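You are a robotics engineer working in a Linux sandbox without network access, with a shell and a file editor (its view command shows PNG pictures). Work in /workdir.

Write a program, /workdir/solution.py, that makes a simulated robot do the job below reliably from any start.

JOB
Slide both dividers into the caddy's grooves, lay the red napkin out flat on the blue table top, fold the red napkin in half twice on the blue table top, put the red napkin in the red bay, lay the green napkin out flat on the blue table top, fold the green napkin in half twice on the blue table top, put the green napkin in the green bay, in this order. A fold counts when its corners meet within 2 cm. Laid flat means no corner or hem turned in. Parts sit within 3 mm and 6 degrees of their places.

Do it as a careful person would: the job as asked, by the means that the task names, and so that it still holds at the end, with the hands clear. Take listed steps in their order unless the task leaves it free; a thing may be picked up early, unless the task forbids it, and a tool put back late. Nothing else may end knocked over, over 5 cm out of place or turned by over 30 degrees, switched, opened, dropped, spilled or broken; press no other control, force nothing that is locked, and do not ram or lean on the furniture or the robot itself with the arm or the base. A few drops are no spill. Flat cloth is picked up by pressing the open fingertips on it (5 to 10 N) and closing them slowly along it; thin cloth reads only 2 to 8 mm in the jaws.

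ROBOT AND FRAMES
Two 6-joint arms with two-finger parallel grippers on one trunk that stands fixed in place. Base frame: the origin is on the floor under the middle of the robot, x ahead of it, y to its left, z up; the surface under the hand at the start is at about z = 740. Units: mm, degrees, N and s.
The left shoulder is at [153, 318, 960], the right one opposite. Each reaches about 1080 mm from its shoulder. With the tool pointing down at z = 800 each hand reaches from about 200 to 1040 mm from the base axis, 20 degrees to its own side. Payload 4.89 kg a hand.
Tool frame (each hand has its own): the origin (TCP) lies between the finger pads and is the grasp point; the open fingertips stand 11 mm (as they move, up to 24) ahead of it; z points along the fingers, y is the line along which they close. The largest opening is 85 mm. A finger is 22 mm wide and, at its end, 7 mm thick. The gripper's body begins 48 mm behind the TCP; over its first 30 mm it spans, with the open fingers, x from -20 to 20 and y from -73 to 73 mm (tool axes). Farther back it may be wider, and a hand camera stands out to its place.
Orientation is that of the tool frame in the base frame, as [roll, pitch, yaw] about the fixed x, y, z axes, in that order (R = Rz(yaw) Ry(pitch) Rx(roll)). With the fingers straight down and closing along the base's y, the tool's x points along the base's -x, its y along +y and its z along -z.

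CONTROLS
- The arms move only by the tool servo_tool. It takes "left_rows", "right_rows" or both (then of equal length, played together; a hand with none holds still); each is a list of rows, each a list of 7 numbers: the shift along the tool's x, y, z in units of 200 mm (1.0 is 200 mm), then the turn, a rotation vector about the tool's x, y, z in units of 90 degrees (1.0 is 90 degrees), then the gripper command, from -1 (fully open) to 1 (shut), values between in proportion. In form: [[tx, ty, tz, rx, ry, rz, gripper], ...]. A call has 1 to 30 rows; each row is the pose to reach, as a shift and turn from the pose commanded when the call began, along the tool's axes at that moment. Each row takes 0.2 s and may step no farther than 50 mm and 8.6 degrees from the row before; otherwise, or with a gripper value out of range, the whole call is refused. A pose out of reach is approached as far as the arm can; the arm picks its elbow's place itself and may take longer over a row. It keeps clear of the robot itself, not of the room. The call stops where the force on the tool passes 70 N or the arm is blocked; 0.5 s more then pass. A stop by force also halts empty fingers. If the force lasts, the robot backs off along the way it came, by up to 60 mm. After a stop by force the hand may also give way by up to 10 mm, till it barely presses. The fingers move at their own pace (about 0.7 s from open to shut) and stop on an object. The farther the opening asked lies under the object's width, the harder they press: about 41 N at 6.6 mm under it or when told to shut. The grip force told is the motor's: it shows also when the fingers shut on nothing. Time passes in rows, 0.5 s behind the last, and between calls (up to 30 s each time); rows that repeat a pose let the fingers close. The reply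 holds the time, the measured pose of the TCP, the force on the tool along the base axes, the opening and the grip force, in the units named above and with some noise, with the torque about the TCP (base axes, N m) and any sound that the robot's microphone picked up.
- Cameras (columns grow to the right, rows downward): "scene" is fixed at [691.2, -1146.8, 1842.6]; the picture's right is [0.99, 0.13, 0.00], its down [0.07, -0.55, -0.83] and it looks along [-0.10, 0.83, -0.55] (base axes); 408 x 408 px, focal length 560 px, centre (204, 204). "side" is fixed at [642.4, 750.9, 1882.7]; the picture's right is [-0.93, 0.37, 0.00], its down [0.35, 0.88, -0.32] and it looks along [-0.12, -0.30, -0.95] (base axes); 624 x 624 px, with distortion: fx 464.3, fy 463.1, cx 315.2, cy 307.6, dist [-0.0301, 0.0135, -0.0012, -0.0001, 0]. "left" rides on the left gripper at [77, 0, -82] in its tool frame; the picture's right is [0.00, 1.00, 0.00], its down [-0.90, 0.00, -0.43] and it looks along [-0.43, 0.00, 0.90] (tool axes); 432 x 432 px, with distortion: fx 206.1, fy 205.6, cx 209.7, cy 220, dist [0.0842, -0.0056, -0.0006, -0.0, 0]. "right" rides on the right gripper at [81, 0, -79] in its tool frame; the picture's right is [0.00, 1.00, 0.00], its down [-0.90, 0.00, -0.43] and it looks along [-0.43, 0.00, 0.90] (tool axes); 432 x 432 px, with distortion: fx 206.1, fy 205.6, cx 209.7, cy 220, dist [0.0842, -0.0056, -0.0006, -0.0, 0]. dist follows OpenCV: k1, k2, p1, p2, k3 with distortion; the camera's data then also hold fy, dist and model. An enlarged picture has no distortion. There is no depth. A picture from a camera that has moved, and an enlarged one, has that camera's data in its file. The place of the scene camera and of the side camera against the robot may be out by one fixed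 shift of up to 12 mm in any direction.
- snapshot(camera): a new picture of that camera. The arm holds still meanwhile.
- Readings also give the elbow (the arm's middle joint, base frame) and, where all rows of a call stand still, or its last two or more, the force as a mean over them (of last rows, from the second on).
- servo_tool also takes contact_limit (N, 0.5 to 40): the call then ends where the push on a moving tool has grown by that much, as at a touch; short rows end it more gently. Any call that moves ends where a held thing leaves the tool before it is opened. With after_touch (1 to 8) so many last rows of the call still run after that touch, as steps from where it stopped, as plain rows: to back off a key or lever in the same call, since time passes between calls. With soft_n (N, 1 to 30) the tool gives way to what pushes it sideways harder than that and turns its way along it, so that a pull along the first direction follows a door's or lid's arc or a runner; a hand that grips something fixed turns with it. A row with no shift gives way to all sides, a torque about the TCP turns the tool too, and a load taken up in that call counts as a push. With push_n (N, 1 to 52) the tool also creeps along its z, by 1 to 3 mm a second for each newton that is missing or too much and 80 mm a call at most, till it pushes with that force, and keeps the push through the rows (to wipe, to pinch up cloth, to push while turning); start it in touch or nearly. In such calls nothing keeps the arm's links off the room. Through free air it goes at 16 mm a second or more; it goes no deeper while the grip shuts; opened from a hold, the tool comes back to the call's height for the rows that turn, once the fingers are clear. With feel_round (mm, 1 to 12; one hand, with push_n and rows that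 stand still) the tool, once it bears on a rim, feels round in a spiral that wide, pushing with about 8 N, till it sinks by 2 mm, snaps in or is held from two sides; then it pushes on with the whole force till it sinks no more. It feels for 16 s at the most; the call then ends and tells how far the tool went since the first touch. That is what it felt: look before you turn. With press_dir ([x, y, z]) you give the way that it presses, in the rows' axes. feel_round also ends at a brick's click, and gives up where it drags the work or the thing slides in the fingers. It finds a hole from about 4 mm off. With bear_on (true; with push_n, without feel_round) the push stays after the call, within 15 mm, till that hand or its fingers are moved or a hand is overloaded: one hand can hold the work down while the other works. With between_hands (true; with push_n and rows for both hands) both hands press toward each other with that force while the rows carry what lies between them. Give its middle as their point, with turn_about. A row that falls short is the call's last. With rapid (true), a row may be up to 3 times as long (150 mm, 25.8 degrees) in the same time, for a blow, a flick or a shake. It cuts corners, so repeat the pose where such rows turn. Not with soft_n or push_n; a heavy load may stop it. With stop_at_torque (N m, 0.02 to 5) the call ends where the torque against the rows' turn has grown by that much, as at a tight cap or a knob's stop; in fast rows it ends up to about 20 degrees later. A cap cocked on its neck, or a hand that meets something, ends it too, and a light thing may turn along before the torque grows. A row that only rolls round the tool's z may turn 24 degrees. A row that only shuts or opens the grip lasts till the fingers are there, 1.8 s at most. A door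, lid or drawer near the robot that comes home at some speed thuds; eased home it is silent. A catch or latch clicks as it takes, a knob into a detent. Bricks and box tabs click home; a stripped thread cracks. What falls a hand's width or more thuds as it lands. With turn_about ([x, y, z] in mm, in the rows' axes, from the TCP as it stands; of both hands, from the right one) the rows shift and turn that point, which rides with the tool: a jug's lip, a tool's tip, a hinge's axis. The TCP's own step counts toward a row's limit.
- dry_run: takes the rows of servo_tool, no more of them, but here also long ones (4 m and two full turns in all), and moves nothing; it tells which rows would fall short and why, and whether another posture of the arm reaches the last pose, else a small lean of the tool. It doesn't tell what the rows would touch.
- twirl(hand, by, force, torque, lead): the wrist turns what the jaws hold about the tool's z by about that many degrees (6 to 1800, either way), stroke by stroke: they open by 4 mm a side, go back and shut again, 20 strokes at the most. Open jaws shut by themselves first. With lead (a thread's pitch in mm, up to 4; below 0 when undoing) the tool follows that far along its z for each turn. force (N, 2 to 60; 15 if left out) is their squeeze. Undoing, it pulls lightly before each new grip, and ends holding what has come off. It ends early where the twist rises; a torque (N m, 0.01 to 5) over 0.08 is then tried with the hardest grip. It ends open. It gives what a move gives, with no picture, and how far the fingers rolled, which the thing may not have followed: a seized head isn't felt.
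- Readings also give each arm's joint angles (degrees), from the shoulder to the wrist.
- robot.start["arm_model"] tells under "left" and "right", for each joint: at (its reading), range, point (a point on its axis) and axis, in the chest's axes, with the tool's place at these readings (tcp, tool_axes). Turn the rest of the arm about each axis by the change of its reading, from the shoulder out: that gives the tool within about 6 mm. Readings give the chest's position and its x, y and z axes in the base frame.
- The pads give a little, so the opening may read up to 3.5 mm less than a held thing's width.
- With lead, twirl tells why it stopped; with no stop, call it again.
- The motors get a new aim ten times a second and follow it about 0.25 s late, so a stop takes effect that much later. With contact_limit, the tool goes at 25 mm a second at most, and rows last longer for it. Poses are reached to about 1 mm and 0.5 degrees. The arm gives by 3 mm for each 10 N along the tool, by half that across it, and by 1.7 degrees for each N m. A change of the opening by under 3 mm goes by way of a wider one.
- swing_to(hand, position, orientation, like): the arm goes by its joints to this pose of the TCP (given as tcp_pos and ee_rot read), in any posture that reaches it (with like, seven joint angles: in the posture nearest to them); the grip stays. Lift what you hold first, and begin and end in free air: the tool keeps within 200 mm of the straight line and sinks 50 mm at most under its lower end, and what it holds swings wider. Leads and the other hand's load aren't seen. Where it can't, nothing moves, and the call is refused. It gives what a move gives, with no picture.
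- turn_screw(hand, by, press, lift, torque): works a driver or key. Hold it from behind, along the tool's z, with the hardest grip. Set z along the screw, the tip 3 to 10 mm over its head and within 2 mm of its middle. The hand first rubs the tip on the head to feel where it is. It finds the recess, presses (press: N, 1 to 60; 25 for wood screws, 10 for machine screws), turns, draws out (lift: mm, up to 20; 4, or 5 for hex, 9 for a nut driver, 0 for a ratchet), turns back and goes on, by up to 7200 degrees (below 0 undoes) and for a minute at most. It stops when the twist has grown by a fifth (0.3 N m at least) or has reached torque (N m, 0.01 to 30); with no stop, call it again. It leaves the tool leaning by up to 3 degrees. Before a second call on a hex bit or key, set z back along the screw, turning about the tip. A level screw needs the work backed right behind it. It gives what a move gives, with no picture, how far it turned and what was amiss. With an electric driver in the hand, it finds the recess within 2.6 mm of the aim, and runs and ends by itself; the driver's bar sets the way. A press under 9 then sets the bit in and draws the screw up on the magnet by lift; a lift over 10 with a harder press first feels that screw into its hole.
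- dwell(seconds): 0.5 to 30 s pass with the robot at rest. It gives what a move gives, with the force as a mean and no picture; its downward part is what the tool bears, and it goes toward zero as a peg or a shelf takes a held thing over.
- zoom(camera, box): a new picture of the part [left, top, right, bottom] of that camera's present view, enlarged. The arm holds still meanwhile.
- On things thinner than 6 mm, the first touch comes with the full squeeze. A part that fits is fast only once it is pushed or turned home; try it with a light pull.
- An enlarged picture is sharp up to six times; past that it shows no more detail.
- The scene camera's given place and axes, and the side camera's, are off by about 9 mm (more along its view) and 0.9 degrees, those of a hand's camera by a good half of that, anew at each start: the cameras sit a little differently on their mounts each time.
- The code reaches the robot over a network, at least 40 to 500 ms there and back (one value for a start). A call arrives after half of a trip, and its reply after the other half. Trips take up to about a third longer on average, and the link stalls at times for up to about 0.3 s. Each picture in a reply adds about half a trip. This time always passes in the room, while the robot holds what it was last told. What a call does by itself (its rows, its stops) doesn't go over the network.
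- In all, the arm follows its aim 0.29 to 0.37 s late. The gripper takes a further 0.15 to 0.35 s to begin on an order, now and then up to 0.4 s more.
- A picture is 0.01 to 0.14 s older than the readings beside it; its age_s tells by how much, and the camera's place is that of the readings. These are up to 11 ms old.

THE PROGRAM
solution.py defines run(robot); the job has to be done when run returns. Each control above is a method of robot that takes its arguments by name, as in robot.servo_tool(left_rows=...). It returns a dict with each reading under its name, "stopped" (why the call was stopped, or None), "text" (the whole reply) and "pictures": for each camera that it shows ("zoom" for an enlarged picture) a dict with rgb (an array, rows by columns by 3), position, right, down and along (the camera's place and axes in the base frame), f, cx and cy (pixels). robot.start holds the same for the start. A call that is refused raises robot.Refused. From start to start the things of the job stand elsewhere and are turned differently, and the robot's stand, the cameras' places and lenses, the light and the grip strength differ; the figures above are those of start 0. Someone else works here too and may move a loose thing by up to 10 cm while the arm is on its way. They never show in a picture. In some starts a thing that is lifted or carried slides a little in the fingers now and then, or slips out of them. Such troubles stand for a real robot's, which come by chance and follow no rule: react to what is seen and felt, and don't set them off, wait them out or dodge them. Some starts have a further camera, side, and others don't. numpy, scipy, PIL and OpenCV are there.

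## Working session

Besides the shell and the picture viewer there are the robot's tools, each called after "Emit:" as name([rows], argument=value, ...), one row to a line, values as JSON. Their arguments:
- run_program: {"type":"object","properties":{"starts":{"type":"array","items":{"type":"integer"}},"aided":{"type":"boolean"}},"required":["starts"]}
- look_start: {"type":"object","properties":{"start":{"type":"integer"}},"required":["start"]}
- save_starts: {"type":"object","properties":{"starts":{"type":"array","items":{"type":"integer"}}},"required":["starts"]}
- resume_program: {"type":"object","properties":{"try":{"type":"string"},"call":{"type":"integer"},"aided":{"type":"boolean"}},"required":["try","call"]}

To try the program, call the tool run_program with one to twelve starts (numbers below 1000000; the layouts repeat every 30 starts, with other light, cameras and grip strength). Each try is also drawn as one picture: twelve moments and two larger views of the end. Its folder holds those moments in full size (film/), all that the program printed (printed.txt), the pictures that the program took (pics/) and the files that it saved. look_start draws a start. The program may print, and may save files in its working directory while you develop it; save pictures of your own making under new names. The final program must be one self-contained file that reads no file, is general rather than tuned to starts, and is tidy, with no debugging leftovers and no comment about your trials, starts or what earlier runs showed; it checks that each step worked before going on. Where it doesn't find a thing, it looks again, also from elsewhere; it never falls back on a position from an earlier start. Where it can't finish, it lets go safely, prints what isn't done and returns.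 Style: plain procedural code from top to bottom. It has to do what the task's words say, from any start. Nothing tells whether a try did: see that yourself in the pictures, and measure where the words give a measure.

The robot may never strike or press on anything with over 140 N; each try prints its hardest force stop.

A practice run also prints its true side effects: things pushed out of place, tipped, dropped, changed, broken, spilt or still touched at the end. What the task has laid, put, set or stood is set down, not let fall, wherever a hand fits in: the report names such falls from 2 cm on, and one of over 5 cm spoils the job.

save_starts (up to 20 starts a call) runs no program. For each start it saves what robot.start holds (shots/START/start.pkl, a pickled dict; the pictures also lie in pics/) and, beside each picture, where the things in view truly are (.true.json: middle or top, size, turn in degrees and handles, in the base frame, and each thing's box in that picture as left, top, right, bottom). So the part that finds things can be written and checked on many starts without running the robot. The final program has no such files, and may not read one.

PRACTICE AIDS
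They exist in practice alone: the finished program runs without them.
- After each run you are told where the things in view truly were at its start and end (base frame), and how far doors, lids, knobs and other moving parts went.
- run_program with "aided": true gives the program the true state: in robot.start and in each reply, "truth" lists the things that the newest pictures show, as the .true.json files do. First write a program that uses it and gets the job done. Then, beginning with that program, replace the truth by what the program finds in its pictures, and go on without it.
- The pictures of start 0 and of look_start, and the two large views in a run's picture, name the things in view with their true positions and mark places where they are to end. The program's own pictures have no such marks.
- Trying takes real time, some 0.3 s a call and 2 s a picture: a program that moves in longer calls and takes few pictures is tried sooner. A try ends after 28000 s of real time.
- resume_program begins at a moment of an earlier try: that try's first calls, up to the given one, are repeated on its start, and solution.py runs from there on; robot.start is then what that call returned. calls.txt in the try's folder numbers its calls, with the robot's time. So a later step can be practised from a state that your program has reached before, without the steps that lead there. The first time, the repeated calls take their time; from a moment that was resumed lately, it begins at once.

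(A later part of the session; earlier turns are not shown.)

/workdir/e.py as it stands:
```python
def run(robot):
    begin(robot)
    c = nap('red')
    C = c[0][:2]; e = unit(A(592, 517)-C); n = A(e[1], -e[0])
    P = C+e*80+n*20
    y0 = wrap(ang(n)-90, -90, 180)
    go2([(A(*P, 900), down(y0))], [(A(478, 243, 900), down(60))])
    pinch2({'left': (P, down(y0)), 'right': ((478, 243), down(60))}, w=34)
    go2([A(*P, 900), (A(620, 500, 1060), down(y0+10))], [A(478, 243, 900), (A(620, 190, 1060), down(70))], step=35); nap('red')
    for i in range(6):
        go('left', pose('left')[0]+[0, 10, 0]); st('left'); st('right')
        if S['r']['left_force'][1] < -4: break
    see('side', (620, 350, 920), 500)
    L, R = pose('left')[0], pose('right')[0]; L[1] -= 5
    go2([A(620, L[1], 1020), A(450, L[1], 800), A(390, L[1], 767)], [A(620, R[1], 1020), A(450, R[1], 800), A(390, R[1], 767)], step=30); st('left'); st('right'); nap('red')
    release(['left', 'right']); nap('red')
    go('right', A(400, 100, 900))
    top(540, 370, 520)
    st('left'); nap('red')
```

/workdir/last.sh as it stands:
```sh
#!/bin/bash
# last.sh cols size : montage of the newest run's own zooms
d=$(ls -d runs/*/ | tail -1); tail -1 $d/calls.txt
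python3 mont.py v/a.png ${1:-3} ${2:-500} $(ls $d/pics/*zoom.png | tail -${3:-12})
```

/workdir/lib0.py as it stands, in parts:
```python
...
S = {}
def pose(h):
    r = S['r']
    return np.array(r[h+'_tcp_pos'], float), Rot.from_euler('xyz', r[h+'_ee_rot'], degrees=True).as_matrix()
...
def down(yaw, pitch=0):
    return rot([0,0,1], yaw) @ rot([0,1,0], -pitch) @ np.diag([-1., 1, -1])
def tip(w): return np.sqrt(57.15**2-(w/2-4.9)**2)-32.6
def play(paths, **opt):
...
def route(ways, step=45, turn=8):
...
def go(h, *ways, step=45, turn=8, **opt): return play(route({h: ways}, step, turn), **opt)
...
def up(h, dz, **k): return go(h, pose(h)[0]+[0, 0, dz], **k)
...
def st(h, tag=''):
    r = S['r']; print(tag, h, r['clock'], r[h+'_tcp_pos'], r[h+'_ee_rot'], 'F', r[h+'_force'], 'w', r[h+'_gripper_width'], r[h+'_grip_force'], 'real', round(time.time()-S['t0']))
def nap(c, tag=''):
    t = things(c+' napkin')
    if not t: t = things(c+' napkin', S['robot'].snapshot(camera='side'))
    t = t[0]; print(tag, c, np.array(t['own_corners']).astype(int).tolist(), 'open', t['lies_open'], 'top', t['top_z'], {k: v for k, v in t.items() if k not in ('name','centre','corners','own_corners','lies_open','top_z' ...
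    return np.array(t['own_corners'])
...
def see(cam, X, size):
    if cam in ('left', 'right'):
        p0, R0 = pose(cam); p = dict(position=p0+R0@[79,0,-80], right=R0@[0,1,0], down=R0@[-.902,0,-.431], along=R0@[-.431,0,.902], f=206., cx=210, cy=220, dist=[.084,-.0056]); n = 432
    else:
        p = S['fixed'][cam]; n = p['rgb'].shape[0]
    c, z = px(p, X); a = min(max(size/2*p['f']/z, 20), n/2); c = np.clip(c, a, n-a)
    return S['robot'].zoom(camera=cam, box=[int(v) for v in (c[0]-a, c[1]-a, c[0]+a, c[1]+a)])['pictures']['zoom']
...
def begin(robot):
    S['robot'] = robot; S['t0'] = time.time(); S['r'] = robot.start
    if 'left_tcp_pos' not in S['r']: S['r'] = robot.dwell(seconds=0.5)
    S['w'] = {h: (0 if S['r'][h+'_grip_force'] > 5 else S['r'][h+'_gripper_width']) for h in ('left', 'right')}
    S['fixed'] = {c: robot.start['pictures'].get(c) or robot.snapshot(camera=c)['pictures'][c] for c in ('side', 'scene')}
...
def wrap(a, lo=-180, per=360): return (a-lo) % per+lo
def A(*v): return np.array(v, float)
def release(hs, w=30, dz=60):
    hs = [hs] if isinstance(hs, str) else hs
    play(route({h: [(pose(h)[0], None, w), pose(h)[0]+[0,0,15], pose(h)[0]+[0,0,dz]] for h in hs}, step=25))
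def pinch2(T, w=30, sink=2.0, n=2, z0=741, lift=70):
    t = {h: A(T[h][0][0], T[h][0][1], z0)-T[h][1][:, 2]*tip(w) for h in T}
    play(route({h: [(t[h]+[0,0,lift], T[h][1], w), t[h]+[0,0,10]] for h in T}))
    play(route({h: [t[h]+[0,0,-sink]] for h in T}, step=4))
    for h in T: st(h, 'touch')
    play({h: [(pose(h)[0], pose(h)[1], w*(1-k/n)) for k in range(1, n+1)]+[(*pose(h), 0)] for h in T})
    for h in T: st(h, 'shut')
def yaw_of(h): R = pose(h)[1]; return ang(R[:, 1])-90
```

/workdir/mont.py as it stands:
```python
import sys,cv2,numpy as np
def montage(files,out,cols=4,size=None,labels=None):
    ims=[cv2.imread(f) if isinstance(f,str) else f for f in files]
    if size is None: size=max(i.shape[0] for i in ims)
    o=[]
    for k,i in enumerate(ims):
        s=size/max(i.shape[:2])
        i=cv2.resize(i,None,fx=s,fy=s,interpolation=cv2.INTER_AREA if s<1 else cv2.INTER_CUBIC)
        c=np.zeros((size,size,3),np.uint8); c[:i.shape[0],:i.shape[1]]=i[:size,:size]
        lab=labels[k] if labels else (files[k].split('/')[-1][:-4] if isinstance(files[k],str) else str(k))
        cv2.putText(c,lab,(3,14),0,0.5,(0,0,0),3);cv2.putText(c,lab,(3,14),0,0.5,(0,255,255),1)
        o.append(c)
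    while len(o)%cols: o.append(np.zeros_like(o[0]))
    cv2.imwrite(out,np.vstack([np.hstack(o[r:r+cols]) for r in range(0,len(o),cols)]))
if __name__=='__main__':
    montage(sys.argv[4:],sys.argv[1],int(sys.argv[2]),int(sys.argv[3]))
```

Emit:
resume_program(try="runs/005_start0", call=33, aided=true)

```text
start 0: the program ran to its end; ended at 92 s after 19 calls; force stops 0; side effects: none; picture: runs/007_start0/film.png
truly, at the start (base frame, mm): divider middle [576.0, 360.0, 766.0], turned -58.0 degrees; divider middle [692.0, 323.0, 766.0], turned -92.0 degrees; red napkin middle [475.0, 701.0, 759.0], its own corners [[462.0, 781.0, 741.0], [390.0, 681.0, 764.0], [434.0, 593.0, 741.0], [567.0, 773.0, 741.0]], 31% lying open; blue table top top [608.0, 380.0, 740.0], turned -90.0 degrees; red bay top [463.0, 45.0, 746.0], turned -90.0 degrees; green napkin middle [695.0, 690.0, 757.0], its own corners [[692.0, 796.0, 759.0], [682.0, 703.0, 741.0], [690.0, 562.0, 741.0], [730.0, 737.0, 741.0]], 25% lying open; green bay top [715.0, 45.0, 746.0], turned -90.0 degrees; table caddy middle [589.0, 45.0, 762.0], turned -90.0 degrees
truly, at the end (base frame, mm): divider middle [567.0, 45.0, 772.0], turned -90.0 degrees; divider middle [612.0, 46.0, 772.0], turned -90.0 degrees; red napkin middle [517.0, 550.0, 751.0], its own corners [[332.0, 608.0, 759.0], [572.0, 605.0, 743.0], [552.0, 411.0, 745.0], [591.0, 632.0, 751.0]], 35% lying open; blue table top top [608.0, 380.0, 740.0], turned -90.0 degrees; red bay top [463.0, 45.0, 746.0], turned -90.0 degrees; green napkin middle [695.0, 690.0, 757.0], its own corners [[692.0, 796.0, 759.0], [682.0, 703.0, 741.0], [690.0, 562.0, 741.0], [730.0, 737.0, 741.0]], 25% lying open; green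 bay top [715.0, 45.0, 746.0], turned -90.0 degrees; table caddy middle [589.0, 45.0, 762.0], turned -90.0 degrees
 red [[490, 609, 741], [518, 485, 741], [467, 224, 749], [494, 455, 741]] open 0.44 top 761.0 {}
touch left 71.2 [536.3, 541.3, 764.2] [179.9, -0.1, 137.8] F [-1.2, -0.7, 5.3] w 34.8 0.7 real 14
touch right 71.2 [478.1, 243.3, 764.9] [-179.9, 0.3, -119.8] F [-0.3, 0.8, 4.0] w 34.6 0.4 real 14
shut left 74.1 [536.8, 542.1, 765.1] [179.7, 0.0, 137.8] F [0.1, -1.3, 7.9] w 1.4 40.7 real 25
shut right 74.1 [478.7, 243.1, 765.6] [-179.9, 0.2, -119.8] F [1.4, -0.2, 5.5] w 0.0 33.2 real 25
 red [[630, 543, 1027], [635, 540, 774], [510, 371, 745], [681, 521, 802]] open 0.12 top 1048.0 {}
 left 78.0 [620.8, 509.6, 1056.4] [-179.6, 0.0, 147.9] F [-0.4, 0.2, -0.4] w 1.4 41.0 real 40
 right 78.0 [620.3, 188.9, 1055.8] [-179.9, 0.2, -110.0] F [-0.1, 0.4, 0.5] w 0.0 33.1 real 40
 left 78.9 [620.5, 519.8, 1056.7] [-179.6, 0.0, 148.0] F [-0.5, 0.1, 0.4] w 1.4 40.9 real 42
 right 78.9 [620.3, 188.9, 1055.8] [-179.9, 0.2, -110.0] F [0.5, 0.3, -0.2] w 0.0 32.6 real 42
 left 79.8 [620.6, 529.4, 1056.6] [-179.6, 0.0, 147.9] F [0.0, 0.5, 0.0] w 1.4 40.8 real 45
 right 79.8 [620.3, 188.9, 1055.8] [-179.9, 0.2, -110.0] F [-0.1, -0.9, 0.4] w 0.0 32.8 real 45
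 left 80.7 [620.6, 540.3, 1056.6] [-179.6, 0.0, 147.9] F [1.3, 0.0, -0.9] w 1.4 41.2 real 47
 right 80.7 [620.3, 188.8, 1055.7] [-179.9, 0.2, -110.0] F [-0.2, -0.7, -0.4] w 0.0 33.0 real 47
 left 81.6 [621.5, 549.6, 1056.4] [-179.6, 0.0, 147.9] F [0.2, 0.0, 0.0] w 1.4 41.0 real 49
 right 81.6 [620.3, 188.9, 1055.8] [-179.9, 0.2, -110.0] F [-0.4, 0.1, 0.6] w 0.0 33.1 real 49
 left 82.5 [620.0, 559.9, 1057.5] [-179.6, 0.0, 147.9] F [-0.3, 0.1, -0.3] w 1.4 41.2 real 51
 right 82.5 [620.4, 188.9, 1055.9] [-179.9, 0.2, -110.0] F [-0.2, 1.1, 0.0] w 0.0 33.0 real 51
 left 86.2 [390.2, 554.9, 768.0] [-179.7, 0.0, 147.9] F [-0.1, 0.0, 0.6] w 1.4 40.8 real 70
 right 86.2 [388.1, 189.3, 768.3] [-180.0, 0.0, -110.0] F [-0.3, 0.6, 0.5] w 0.0 33.0 real 70
 red [[377, 609, 753], [572, 605, 743], [552, 411, 745], [585, 635, 747]] open 0.34 top 782.0 {}
 red [[332, 608, 759], [572, 605, 743], [552, 411, 745], [591, 632, 751]] open 0.35 top 781.0 {}
 left 92.1 [531.1, 368.9, 1149.1] [179.4, -0.1, -179.7] F [-0.1, 0.6, 0.2] w 29.7 0.1 real 81
 red [[332, 608, 759], [572, 605, 743], [552, 411, 745], [591, 632, 751]] open 0.35 top 781.0 {}
```

```bash
cd /workdir; ./last.sh 2 600 2; head -12 $(ls -d runs/*/ | tail -1)/printed.txt
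```

```text
52 92.2 s zoom
 red [[490, 609, 741], [518, 485, 741], [467, 224, 749], [494, 455, 741]] open 0.44 top 761.0 {}
touch left 71.2 [536.3, 541.3, 764.2] [179.9, -0.1, 137.8] F [-1.2, -0.7, 5.3] w 34.8 0.7 real 14
touch right 71.2 [478.1, 243.3, 764.9] [-179.9, 0.3, -119.8] F [-0.3, 0.8, 4.0] w 34.6 0.4 real 14
shut left 74.1 [536.8, 542.1, 765.1] [179.7, 0.0, 137.8] F [0.1, -1.3, 7.9] w 1.4 40.7 real 25
shut right 74.1 [478.7, 243.1, 765.6] [-179.9, 0.2, -119.8] F [1.4, -0.2, 5.5] w 0.0 33.2 real 25
 red [[630, 543, 1027], [635, 540, 774], [510, 371, 745], [681, 521, 802]] open 0.12 top 1048.0 {}
 left 78.0 [620.8, 509.6, 1056.4] [-179.6, 0.0, 147.9] F [-0.4, 0.2, -0.4] w 1.4 41.0 real 40
 right 78.0 [620.3, 188.9, 1055.8] [-179.9, 0.2, -110.0] F [-0.1, 0.4, 0.5] w 0.0 33.1 real 40
 left 78.9 [620.5, 519.8, 1056.7] [-179.6, 0.0, 148.0] F [-0.5, 0.1, 0.4] w 1.4 40.9 real 42
 right 78.9 [620.3, 188.9, 1055.8] [-179.9, 0.2, -110.0] F [0.5, 0.3, -0.2] w 0.0 32.6 real 42
 left 79.8 [620.6, 529.4, 1056.6] [-179.6, 0.0, 147.9] F [0.0, 0.5, 0.0] w 1.4 40.8 real 45
 right 79.8 [620.3, 188.9, 1055.8] [-179.9, 0.2, -110.0] F [-0.1, -0.9, 0.4] w 0.0 32.8 real 45
```

View /workdir/v/a.png

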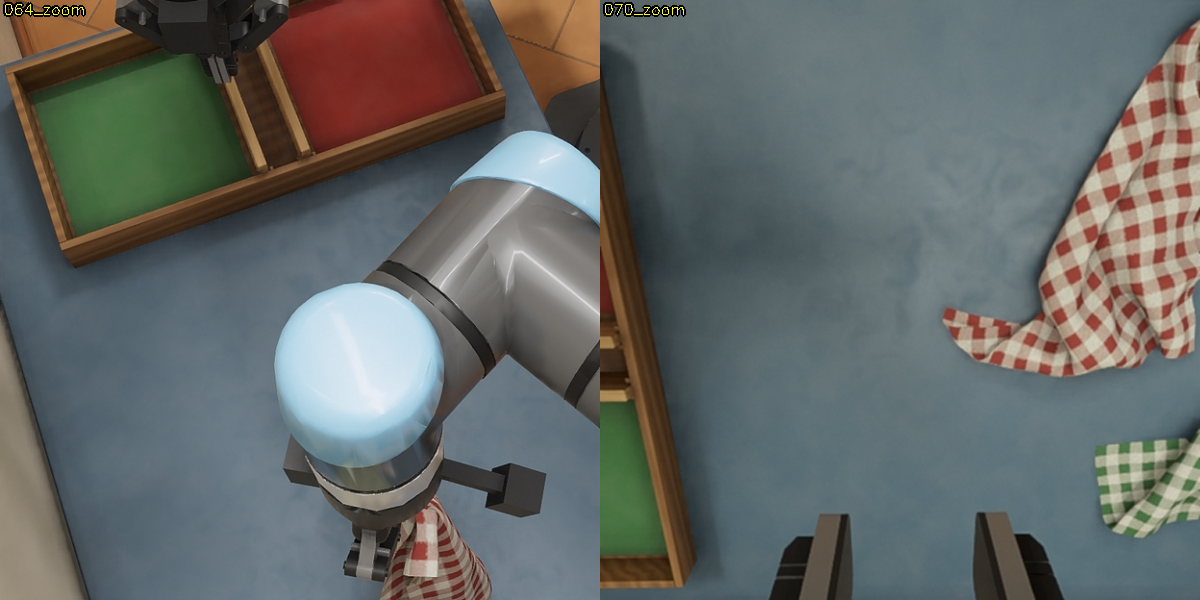

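```bash
cd /workdir; sed -i 's/478, 243/494, 243/g; s/down(60)/down(45)/g; s/down(70)/down(55)/; s/w=34/w=40/; s/A(390, /A(420, /g; s/A(450, /A(470, /g; s/A(620, /A(640, /g' e.py; cat lib0.py e.py > solution.py
```

```text
(no output)
```

Emit:
resume_program(try="runs/005_start0", call=33, aided=true)

```text
start 0: the program ran to its end; ended at 96 s after 18 calls; force stops 0; side effects: none; picture: runs/008_start0/film.png
truly, at the start (base frame, mm): divider middle [576.0, 360.0, 766.0], turned -58.0 degrees; divider middle [692.0, 323.0, 766.0], turned -92.0 degrees; red napkin middle [475.0, 701.0, 759.0], its own corners [[462.0, 781.0, 741.0], [390.0, 681.0, 764.0], [434.0, 593.0, 741.0], [567.0, 773.0, 741.0]], 31% lying open; blue table top top [608.0, 380.0, 740.0], turned -90.0 degrees; red bay top [463.0, 45.0, 746.0], turned -90.0 degrees; green napkin middle [695.0, 690.0, 757.0], its own corners [[692.0, 796.0, 759.0], [682.0, 703.0, 741.0], [690.0, 562.0, 741.0], [730.0, 737.0, 741.0]], 25% lying open; green bay top [715.0, 45.0, 746.0], turned -90.0 degrees; table caddy middle [589.0, 45.0, 762.0], turned -90.0 degrees
truly, at the end (base frame, mm): divider middle [567.0, 45.0, 772.0], turned -90.0 degrees; divider middle [612.0, 46.0, 772.0], turned -90.0 degrees; red napkin middle [444.0, 386.0, 745.0], its own corners [[410.0, 600.0, 742.0], [557.0, 349.0, 744.0], [423.0, 182.0, 747.0], [567.0, 384.0, 749.0]], 42% lying open; blue table top top [608.0, 380.0, 740.0], turned -90.0 degrees; red bay top [463.0, 45.0, 746.0], turned -90.0 degrees; green napkin middle [695.0, 690.0, 757.0], its own corners [[692.0, 796.0, 759.0], [682.0, 703.0, 741.0], [690.0, 562.0, 741.0], [730.0, 737.0, 741.0]], 25% lying open; green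 bay top [715.0, 45.0, 746.0], turned -90.0 degrees; table caddy middle [589.0, 45.0, 762.0], turned -90.0 degrees
 red [[490, 609, 741], [518, 485, 741], [467, 224, 749], [494, 455, 741]] open 0.44 top 761.0 {}
touch left 71.2 [535.9, 541.1, 763.4] [-179.7, -0.3, 138.0] F [0.0, 0.1, 5.8] w 39.9 1.1 real 21
touch right 71.2 [493.9, 243.6, 762.4] [179.8, -0.1, -135.1] F [0.5, 0.2, 1.6] w 40.4 0.6 real 21
shut left 78.3 [535.5, 541.1, 765.2] [-179.9, -0.4, 137.9] F [1.0, -0.3, 4.4] w 2.0 6.5 real 55
shut right 78.3 [494.0, 243.5, 764.0] [179.9, -0.1, -135.1] F [0.1, -1.6, 7.2] w 2.3 40.8 real 55
 red [[601, 558, 1013], [649, 311, 853], [627, 169, 1045], [659, 380, 873]] open 0.19 top 1056.0 {}
 left 82.1 [639.1, 509.7, 1056.1] [-180.0, 0.1, 147.6] F [0.5, -0.6, -0.3] w 2.0 7.6 real 79
 right 82.1 [641.4, 189.4, 1056.4] [179.8, 0.1, -125.0] F [-0.1, 1.3, -0.5] w 2.3 40.6 real 79
 left 83.0 [638.8, 519.1, 1056.0] [-179.9, 0.1, 147.7] F [0.1, -1.8, 0.0] w 2.0 7.7 real 84
 right 83.0 [641.4, 189.5, 1056.4] [179.8, 0.1, -124.9] F [0.2, 1.3, 0.0] w 2.3 40.7 real 84
 left 83.9 [639.7, 529.6, 1056.0] [-179.9, 0.2, 147.6] F [-0.3, -2.2, 1.3] w 2.0 7.3 real 89
 right 83.9 [641.4, 189.6, 1056.2] [179.8, 0.1, -124.9] F [0.3, 2.4, -0.9] w 2.3 40.8 real 89
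 left 84.8 [639.6, 538.7, 1055.8] [-179.8, 0.2, 147.6] F [-0.6, -4.0, 0.1] w 2.4 8.0 real 95
 right 84.8 [641.2, 190.0, 1056.3] [179.8, 0.2, -124.8] F [-1.0, 3.5, -0.3] w 2.8 40.6 real 95
 left 85.6 [639.3, 548.5, 1055.6] [-179.7, 0.3, 147.6] F [0.3, -5.8, 0.0] w 2.4 8.1 real 99
 right 85.6 [640.8, 190.9, 1056.5] [179.7, 0.2, -124.7] F [-0.3, 6.5, -0.1] w 2.2 40.9 real 99
 left 89.2 [420.6, 544.8, 766.6] [-179.8, 0.3, 147.6] F [0.4, -5.5, 0.6] w 2.4 8.3 real 118
 right 89.2 [419.4, 191.4, 768.8] [179.8, 0.3, -124.8] F [0.5, 4.8, 0.2] w 2.2 40.7 real 118
 red [[419, 597, 741], [560, 349, 744], [404, 172, 757], [569, 386, 748]] open 0.38 top 769.0 {}
 red [[410, 600, 742], [557, 349, 744], [423, 182, 747], [567, 384, 749]] open 0.42 top 767.0 {}
 left 95.6 [530.5, 368.9, 1150.5] [179.6, 0.2, -179.7] F [-0.2, 0.1, -0.3] w 30.6 0.1 real 131
 red [[410, 600, 742], [557, 349, 744], [423, 182, 747], [567, 384, 749]] open 0.42 top 767.0 {}
```

```bash
cd /workdir; ./last.sh 2 600 2
```

```text
51 95.7 s zoom
```

View /workdir/v/a.png

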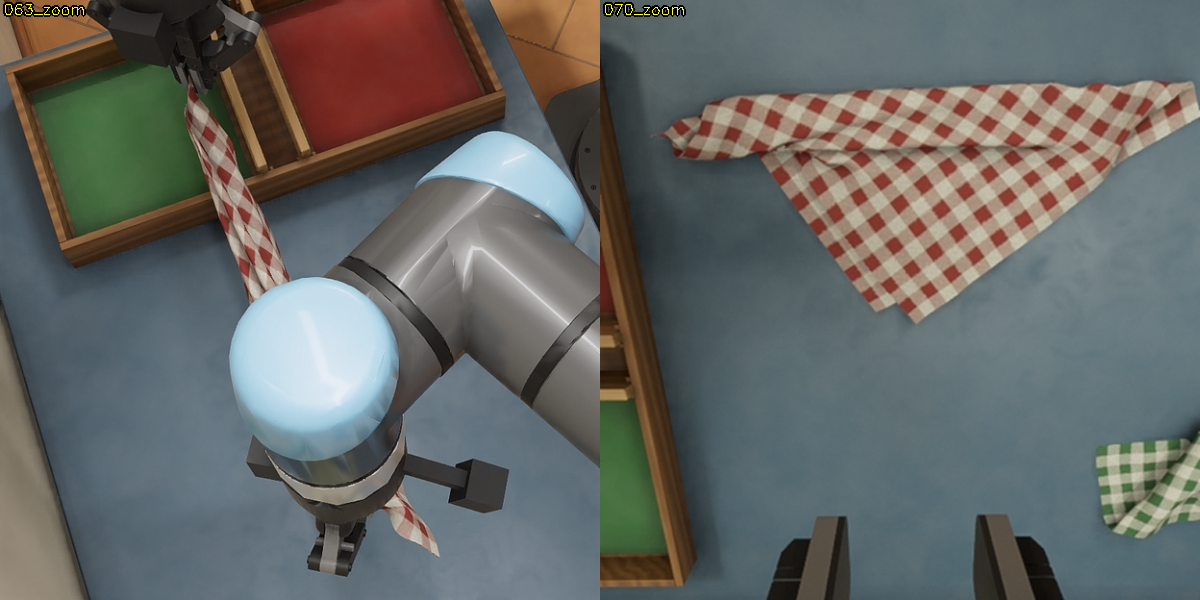

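```bash
cd /workdir; cat > e.py <<'E'
def run(robot):
    begin(robot)
    c = nap('red')
    P = c[3][:2]+[-32, -8]
    go('left', (A(*P, 800), down(90), 0))
    go('left', A(*P, 775)); go('left', A(*P, 755), step=2, contact_limit=2); st('left', 'touch')
    go('left', pose('left')[0]+[0, 25, -.5], step=6); st('left', 'slid'); nap('red')
    up('left', 40); c = nap('red')
    see('left', c[3], 160)
    for sink in (-0.5, 2):
        P = c[3][:2]+[-30, -10]
        pinch2({'left': (P, down(90))}, w=24, sink=sink, lift=30)
        up('left', 60); st('left'); nap('red')
        see('scene', c[3], 200)
        up('left', -57); release('left'); c = nap('red')
    see('left', c[3], 160)
E
cat lib0.py e.py > solution.py
```

```text
(no output)
```

Emit:
resume_program(try="runs/008_start0", call=51, aided=true)

```text
start 0: the program ran to its end; ended at 137 s after 23 calls; force stops 0; side effects: none; picture: runs/009_start0/film.png
truly, at the start (base frame, mm): divider middle [576.0, 360.0, 766.0], turned -58.0 degrees; divider middle [692.0, 323.0, 766.0], turned -92.0 degrees; red napkin middle [475.0, 701.0, 759.0], its own corners [[462.0, 781.0, 741.0], [390.0, 681.0, 764.0], [434.0, 593.0, 741.0], [567.0, 773.0, 741.0]], 31% lying open; blue table top top [608.0, 380.0, 740.0], turned -90.0 degrees; red bay top [463.0, 45.0, 746.0], turned -90.0 degrees; green napkin middle [695.0, 690.0, 757.0], its own corners [[692.0, 796.0, 759.0], [682.0, 703.0, 741.0], [690.0, 562.0, 741.0], [730.0, 737.0, 741.0]], 25% lying open; green bay top [715.0, 45.0, 746.0], turned -90.0 degrees; table caddy middle [589.0, 45.0, 762.0], turned -90.0 degrees
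truly, at the end (base frame, mm): divider middle [567.0, 45.0, 772.0], turned -90.0 degrees; divider middle [612.0, 46.0, 772.0], turned -90.0 degrees; red napkin middle [460.0, 395.0, 745.0], its own corners [[394.0, 606.0, 741.0], [565.0, 376.0, 744.0], [432.0, 195.0, 750.0], [585.0, 404.0, 742.0]], 45% lying open; blue table top top [608.0, 380.0, 740.0], turned -90.0 degrees; red bay top [463.0, 45.0, 746.0], turned -90.0 degrees; green napkin middle [695.0, 690.0, 757.0], its own corners [[692.0, 796.0, 759.0], [682.0, 703.0, 741.0], [690.0, 562.0, 741.0], [730.0, 737.0, 741.0]], 25% lying open; green bay top [715.0, 45.0, 746.0], turned -90.0 degrees; table caddy middle [589.0, 45.0, 762.0], turned -90.0 degrees
 red [[410, 600, 742], [557, 349, 744], [423, 182, 747], [567, 384, 749]] open 0.42 top 767.0 {}
  stopped: stopped in row 7 (left hand): the force on the tool changed by as much as was asked; the commanded pose now lies on the row's line, as far along as the tool got
touch left 102.5 [534.7, 376.3, 766.1] [179.8, -0.2, -90.1] F [0.3, 0.6, 0.8] w 0.1 29.8 real 12
slid left 104.1 [534.6, 401.6, 765.9] [179.8, -0.3, -90.1] F [-0.5, -1.0, 1.4] w 0.1 30.2 real 18
 red [[397, 606, 742], [559, 375, 742], [432, 189, 749], [567, 410, 747]] open 0.43 top 767.0 {}
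 red [[397, 606, 742], [560, 372, 744], [432, 189, 749], [568, 406, 747]] open 0.43 top 767.0 {}
touch left 107.5 [538.0, 396.6, 765.9] [-179.8, -0.1, -90.1] F [0.1, 0.0, -0.4] w 24.0 0.1 real 26
shut left 118.3 [537.9, 396.6, 766.3] [-179.8, -0.1, -90.1] F [-0.6, 0.6, 1.1] w 2.1 12.6 real 57
 left 119.4 [538.7, 395.8, 824.6] [-179.8, -0.1, -90.1] F [-0.7, 0.0, 0.0] w 2.1 12.6 real 62
 red [[395, 607, 741], [561, 374, 744], [432, 192, 750], [556, 404, 786]] open 0.42 top 811.0 {}
 red [[394, 606, 742], [562, 373, 745], [431, 192, 750], [576, 399, 742]] open 0.44 top 766.0 {}
touch left 125.7 [546.4, 388.8, 765.4] [-179.9, 0.3, -90.1] F [-0.5, -0.1, 5.3] w 24.0 0.6 real 80
shut left 132.6 [546.4, 388.7, 765.6] [179.9, 0.2, -90.1] F [-0.7, -0.2, 5.5] w 2.5 4.3 real 103
 left 133.7 [545.5, 389.7, 822.6] [179.9, 0.3, -90.1] F [0.4, -0.1, 0.3] w 2.0 4.5 real 108
 red [[394, 606, 741], [568, 375, 744], [431, 194, 750], [563, 404, 786]] open 0.43 top 809.0 {}
 red [[394, 606, 741], [565, 376, 744], [432, 195, 750], [585, 404, 742]] open 0.45 top 767.0 {}
```

```bash
cd /workdir; ./last.sh 4 400 4
```

```text
74 136.9 s zoom
```

View /workdir/v/a.png

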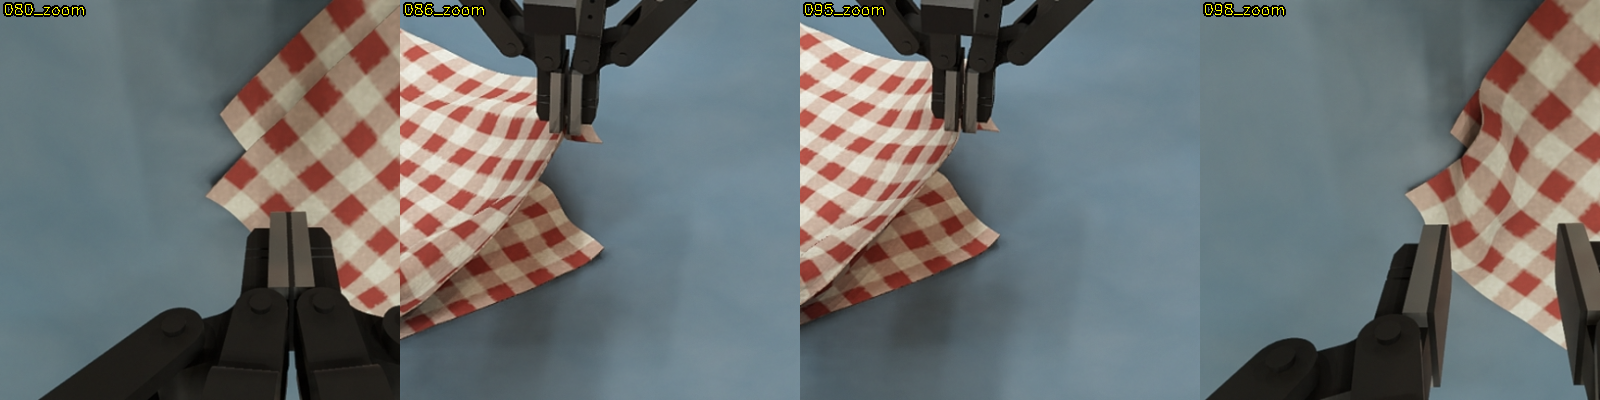

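```bash
cd /workdir; cat >> lib0.py <<'E'
def pinch2(T, w=30, sink=2.0, n=1, z0=741, lift=70):
    t = {h: A(T[h][0][0], T[h][0][1], z0)-T[h][1][:, 2]*tip(w) for h in T}
    play(route({h: [(t[h]+[0,0,lift], T[h][1], w), t[h]+[0,0,10]] for h in T}))
    play(route({h: [t[h]+[0,0,-sink]] for h in T}, step=4))
    for h in T: st(h, 'touch')
    play({h: [(pose(h)[0], pose(h)[1], w*(1-k/n)) for k in range(1, n+1)] for h in T})
    for h in T: st(h, 'shut')
E
cat > e.py <<'E'
def run(robot):
    begin(robot)
    c = nap('red')
    for w, n in ((14, 1), (22, 1), (32, 1), (44, 1)):
        P = c[1][:2]+[-48, 12]
        pinch2({'left': (P, down(90))}, w=w, sink=2, z0=742, lift=30, n=n)
        up('left', 70); st('left', w); nap('red')
        see('scene', c[1]+[-30, 0, 30], 200)
        up('left', -66); release('left'); c = nap('red')
E
cat lib0.py e.py > solution.py
```

```text
(no output)
```

Emit:
resume_program(try="runs/008_start0", call=51, aided=true)

```text
start 0: the program ran to its end; ended at 140 s after 30 calls; force stops 0; side effects: none; picture: runs/010_start0/film.png
truly, at the start (base frame, mm): divider middle [576.0, 360.0, 766.0], turned -58.0 degrees; divider middle [692.0, 323.0, 766.0], turned -92.0 degrees; red napkin middle [475.0, 701.0, 759.0], its own corners [[462.0, 781.0, 741.0], [390.0, 681.0, 764.0], [434.0, 593.0, 741.0], [567.0, 773.0, 741.0]], 31% lying open; blue table top top [608.0, 380.0, 740.0], turned -90.0 degrees; red bay top [463.0, 45.0, 746.0], turned -90.0 degrees; green napkin middle [695.0, 690.0, 757.0], its own corners [[692.0, 796.0, 759.0], [682.0, 703.0, 741.0], [690.0, 562.0, 741.0], [730.0, 737.0, 741.0]], 25% lying open; green bay top [715.0, 45.0, 746.0], turned -90.0 degrees; table caddy middle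 [589.0, 45.0, 762.0], turned -90.0 degrees
truly, at the end (base frame, mm): divider middle [567.0, 45.0, 772.0], turned -90.0 degrees; divider middle [612.0, 46.0, 772.0], turned -90.0 degrees; red napkin middle [494.0, 377.0, 748.0], its own corners [[422.0, 588.0, 750.0], [553.0, 359.0, 742.0], [498.0, 180.0, 750.0], [542.0, 376.0, 741.0]], 35% lying open; blue table top top [608.0, 380.0, 740.0], turned -90.0 degrees; red bay top [463.0, 45.0, 746.0], turned -90.0 degrees; green napkin middle [695.0, 690.0, 757.0], its own corners [[692.0, 796.0, 759.0], [682.0, 703.0, 741.0], [690.0, 562.0, 741.0], [730.0, 737.0, 741.0]], 25% lying open; green bay top [715.0, 45.0, 746.0], turned -90.0 degrees; table caddy middle [589.0, 45.0, 762.0], turned -90.0 degrees
 red [[410, 600, 742], [557, 349, 744], [423, 182, 747], [567, 384, 749]] open 0.42 top 767.0 {}
touch left 100.8 [509.5, 361.0, 765.9] [-179.9, -0.1, -90.2] F [-0.2, 0.0, 5.0] w 14.5 0.2 real 10
shut left 106.5 [509.4, 361.0, 765.8] [-179.9, -0.1, -90.2] F [0.6, 0.4, 3.8] w 1.8 2.8 real 31
14 left 107.6 [509.0, 362.0, 834.1] [-180.0, -0.1, -90.2] F [-0.5, 0.0, 0.0] w 1.8 3.4 real 37
 red [[410, 600, 741], [554, 351, 744], [421, 183, 749], [540, 355, 760]] open 0.4 top 814.0 {}
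 red [[410, 600, 741], [554, 351, 744], [422, 183, 749], [517, 353, 742]] open 0.41 top 766.0 {}
touch left 113.0 [506.6, 362.4, 766.4] [-180.0, -0.1, -90.2] F [-1.0, 0.1, 6.5] w 22.1 0.8 real 55
shut left 115.3 [506.8, 362.7, 769.5] [-179.9, -0.1, -90.0] F [-3.0, -1.6, 15.2] w 3.3 40.2 real 66
22 left 116.4 [507.0, 362.7, 832.1] [-180.0, -0.1, -90.0] F [0.6, 0.3, 0.1] w 1.9 40.4 real 72
 red [[408, 600, 741], [564, 353, 744], [423, 182, 748], [525, 359, 774]] open 0.41 top 822.0 {}
 red [[408, 599, 742], [564, 354, 744], [423, 182, 749], [552, 363, 743]] open 0.43 top 766.0 {}
touch left 122.7 [516.3, 366.2, 764.9] [-180.0, 0.0, -90.0] F [-0.5, 0.3, 3.4] w 32.4 0.0 real 91
shut left 125.2 [516.9, 366.2, 765.7] [-180.0, 0.1, -90.0] F [-2.8, -1.2, 11.2] w 2.1 40.4 real 101
32 left 126.3 [516.7, 366.6, 834.2] [179.9, 0.0, -90.0] F [0.0, -1.1, 0.5] w 2.1 40.5 real 106
 red [[418, 599, 749], [560, 356, 744], [425, 187, 749], [534, 370, 790]] open 0.41 top 831.0 {}
 red [[411, 599, 748], [561, 355, 744], [426, 186, 750], [552, 373, 742]] open 0.43 top 769.0 {}
touch left 132.0 [513.2, 367.1, 763.6] [-179.9, 0.1, -89.9] F [0.0, -0.4, 4.3] w 43.8 0.7 real 128
shut left 135.1 [514.7, 367.7, 765.8] [-179.9, 0.1, -89.9] F [0.0, -0.2, 10.7] w 2.8 40.7 real 144
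44 left 136.2 [513.9, 367.5, 832.5] [179.7, 0.0, -89.9] F [0.3, 0.6, -0.2] w 2.8 40.9 real 152
 red [[432, 588, 745], [529, 359, 774], [488, 183, 746], [530, 376, 795]] open 0.31 top 833.0 {}
 red [[422, 588, 750], [553, 359, 742], [498, 180, 750], [542, 376, 741]] open 0.35 top 774.0 {}
```

```bash
cd /workdir; ./last.sh 4 400 4
```

```text
81 140.1 s servo_tool
```

View /workdir/v/a.png

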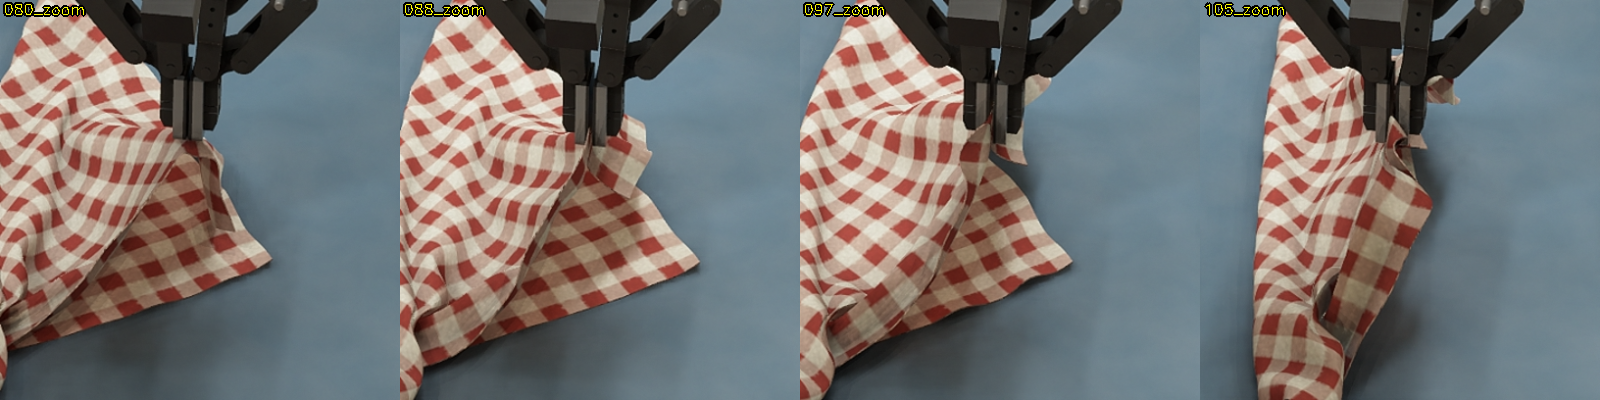

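```bash
cd /workdir; cat > e.py <<'E'
def run(robot):
    begin(robot)
    S['w']['left'] = 0
    go('left', A(450, 610, 900), A(450, 560, 1200), step=40)
    for rel in (90, 135, 180, 270):
        # body leaves the jaws towards yaw+90; it trails towards 225 degrees
        y = wrap(135+rel, -130)
        y0 = wrap(yaw_of('left'), -130)
        go('left', *[(A(400, 230, 1190), down(y0+(y-y0)*k/2)) for k in (1, 2)], step=40, turn=8.4)
        robot.dwell(seconds=1); nap('red', 'hang')
        go('left', A(405, 235, 1140), A(650, 470, 800), A(690, 510, 770), step=35); nap('red', rel)
        go('right', (A(470, 190, 1050), down(45)))
        see('right', (530, 350, 740), 480)
        go('right', (A(400, -150, 1050), down(45)))
        go('left', A(520, 340, 1190))
E
cat lib0.py e.py > solution.py
```

```text
(no output)
```

Emit:
resume_program(try="runs/005_start0", call=27, aided=true)

```text
start 0: the program ran to its end; ended at 126 s after 32 calls; force stops 0; side effects: napkin red is still touched; picture: runs/011_start0/film.png
truly, at the start (base frame, mm): divider middle [576.0, 360.0, 766.0], turned -58.0 degrees; divider middle [692.0, 323.0, 766.0], turned -92.0 degrees; red napkin middle [475.0, 701.0, 759.0], its own corners [[462.0, 781.0, 741.0], [390.0, 681.0, 764.0], [434.0, 593.0, 741.0], [567.0, 773.0, 741.0]], 31% lying open; blue table top top [608.0, 380.0, 740.0], turned -90.0 degrees; red bay top [463.0, 45.0, 746.0], turned -90.0 degrees; green napkin middle [695.0, 690.0, 757.0], its own corners [[692.0, 796.0, 759.0], [682.0, 703.0, 741.0], [690.0, 562.0, 741.0], [730.0, 737.0, 741.0]], 25% lying open; green bay top [715.0, 45.0, 746.0], turned -90.0 degrees; table caddy middle [589.0, 45.0, 762.0], turned -90.0 degrees
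truly, at the end (base frame, mm): divider middle [567.0, 45.0, 772.0], turned -90.0 degrees; divider middle [612.0, 46.0, 772.0], turned -90.0 degrees; red napkin middle [512.0, 343.0, 975.0], its own corners [[450.0, 331.0, 787.0], [499.0, 313.0, 914.0], [513.0, 327.0, 1153.0], [502.0, 324.0, 913.0]], 9% lying open; blue table top top [608.0, 380.0, 740.0], turned -90.0 degrees; red bay top [463.0, 45.0, 746.0], turned -90.0 degrees; green napkin middle [695.0, 690.0, 757.0], its own corners [[692.0, 796.0, 759.0], [682.0, 703.0, 741.0], [690.0, 562.0, 741.0], [730.0, 737.0, 741.0]], 25% lying open; green bay top [715.0, 45.0, 746.0], turned -90.0 degrees; table caddy middle [589.0, 45.0, 762.0], turned -90.0 degrees
hang red [[386, 180, 777], [392, 254, 908], [415, 237, 1154], [427, 237, 897]] open 0.1 top 1176.0 {}
90 red [[469, 207, 741], [491, 380, 741], [698, 499, 740], [523, 398, 741]] open 0.4 top 772.0 {}
hang red [[449, 228, 777], [368, 209, 910], [394, 244, 1153], [400, 239, 898]] open 0.1 top 1177.0 {}
135 red [[418, 249, 741], [511, 313, 766], [681, 527, 740], [501, 335, 742]] open 0.35 top 772.0 {}
hang red [[429, 257, 778], [406, 204, 910], [388, 239, 1156], [407, 231, 905]] open 0.1 top 1179.0 {}
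180 red [[431, 250, 745], [522, 324, 754], [671, 514, 740], [507, 340, 744]] open 0.37 top 762.0 {}
hang red [[387, 237, 781], [421, 233, 907], [396, 215, 1156], [392, 225, 913]] open 0.09 top 1177.0 {}
270 red [[427, 273, 741], [580, 363, 747], [685, 492, 744], [583, 372, 751]] open 0.36 top 772.0 {}
```

```bash
cd /workdir; ./last.sh 4 450 4
```

```text
59 126.2 s servo_tool
```

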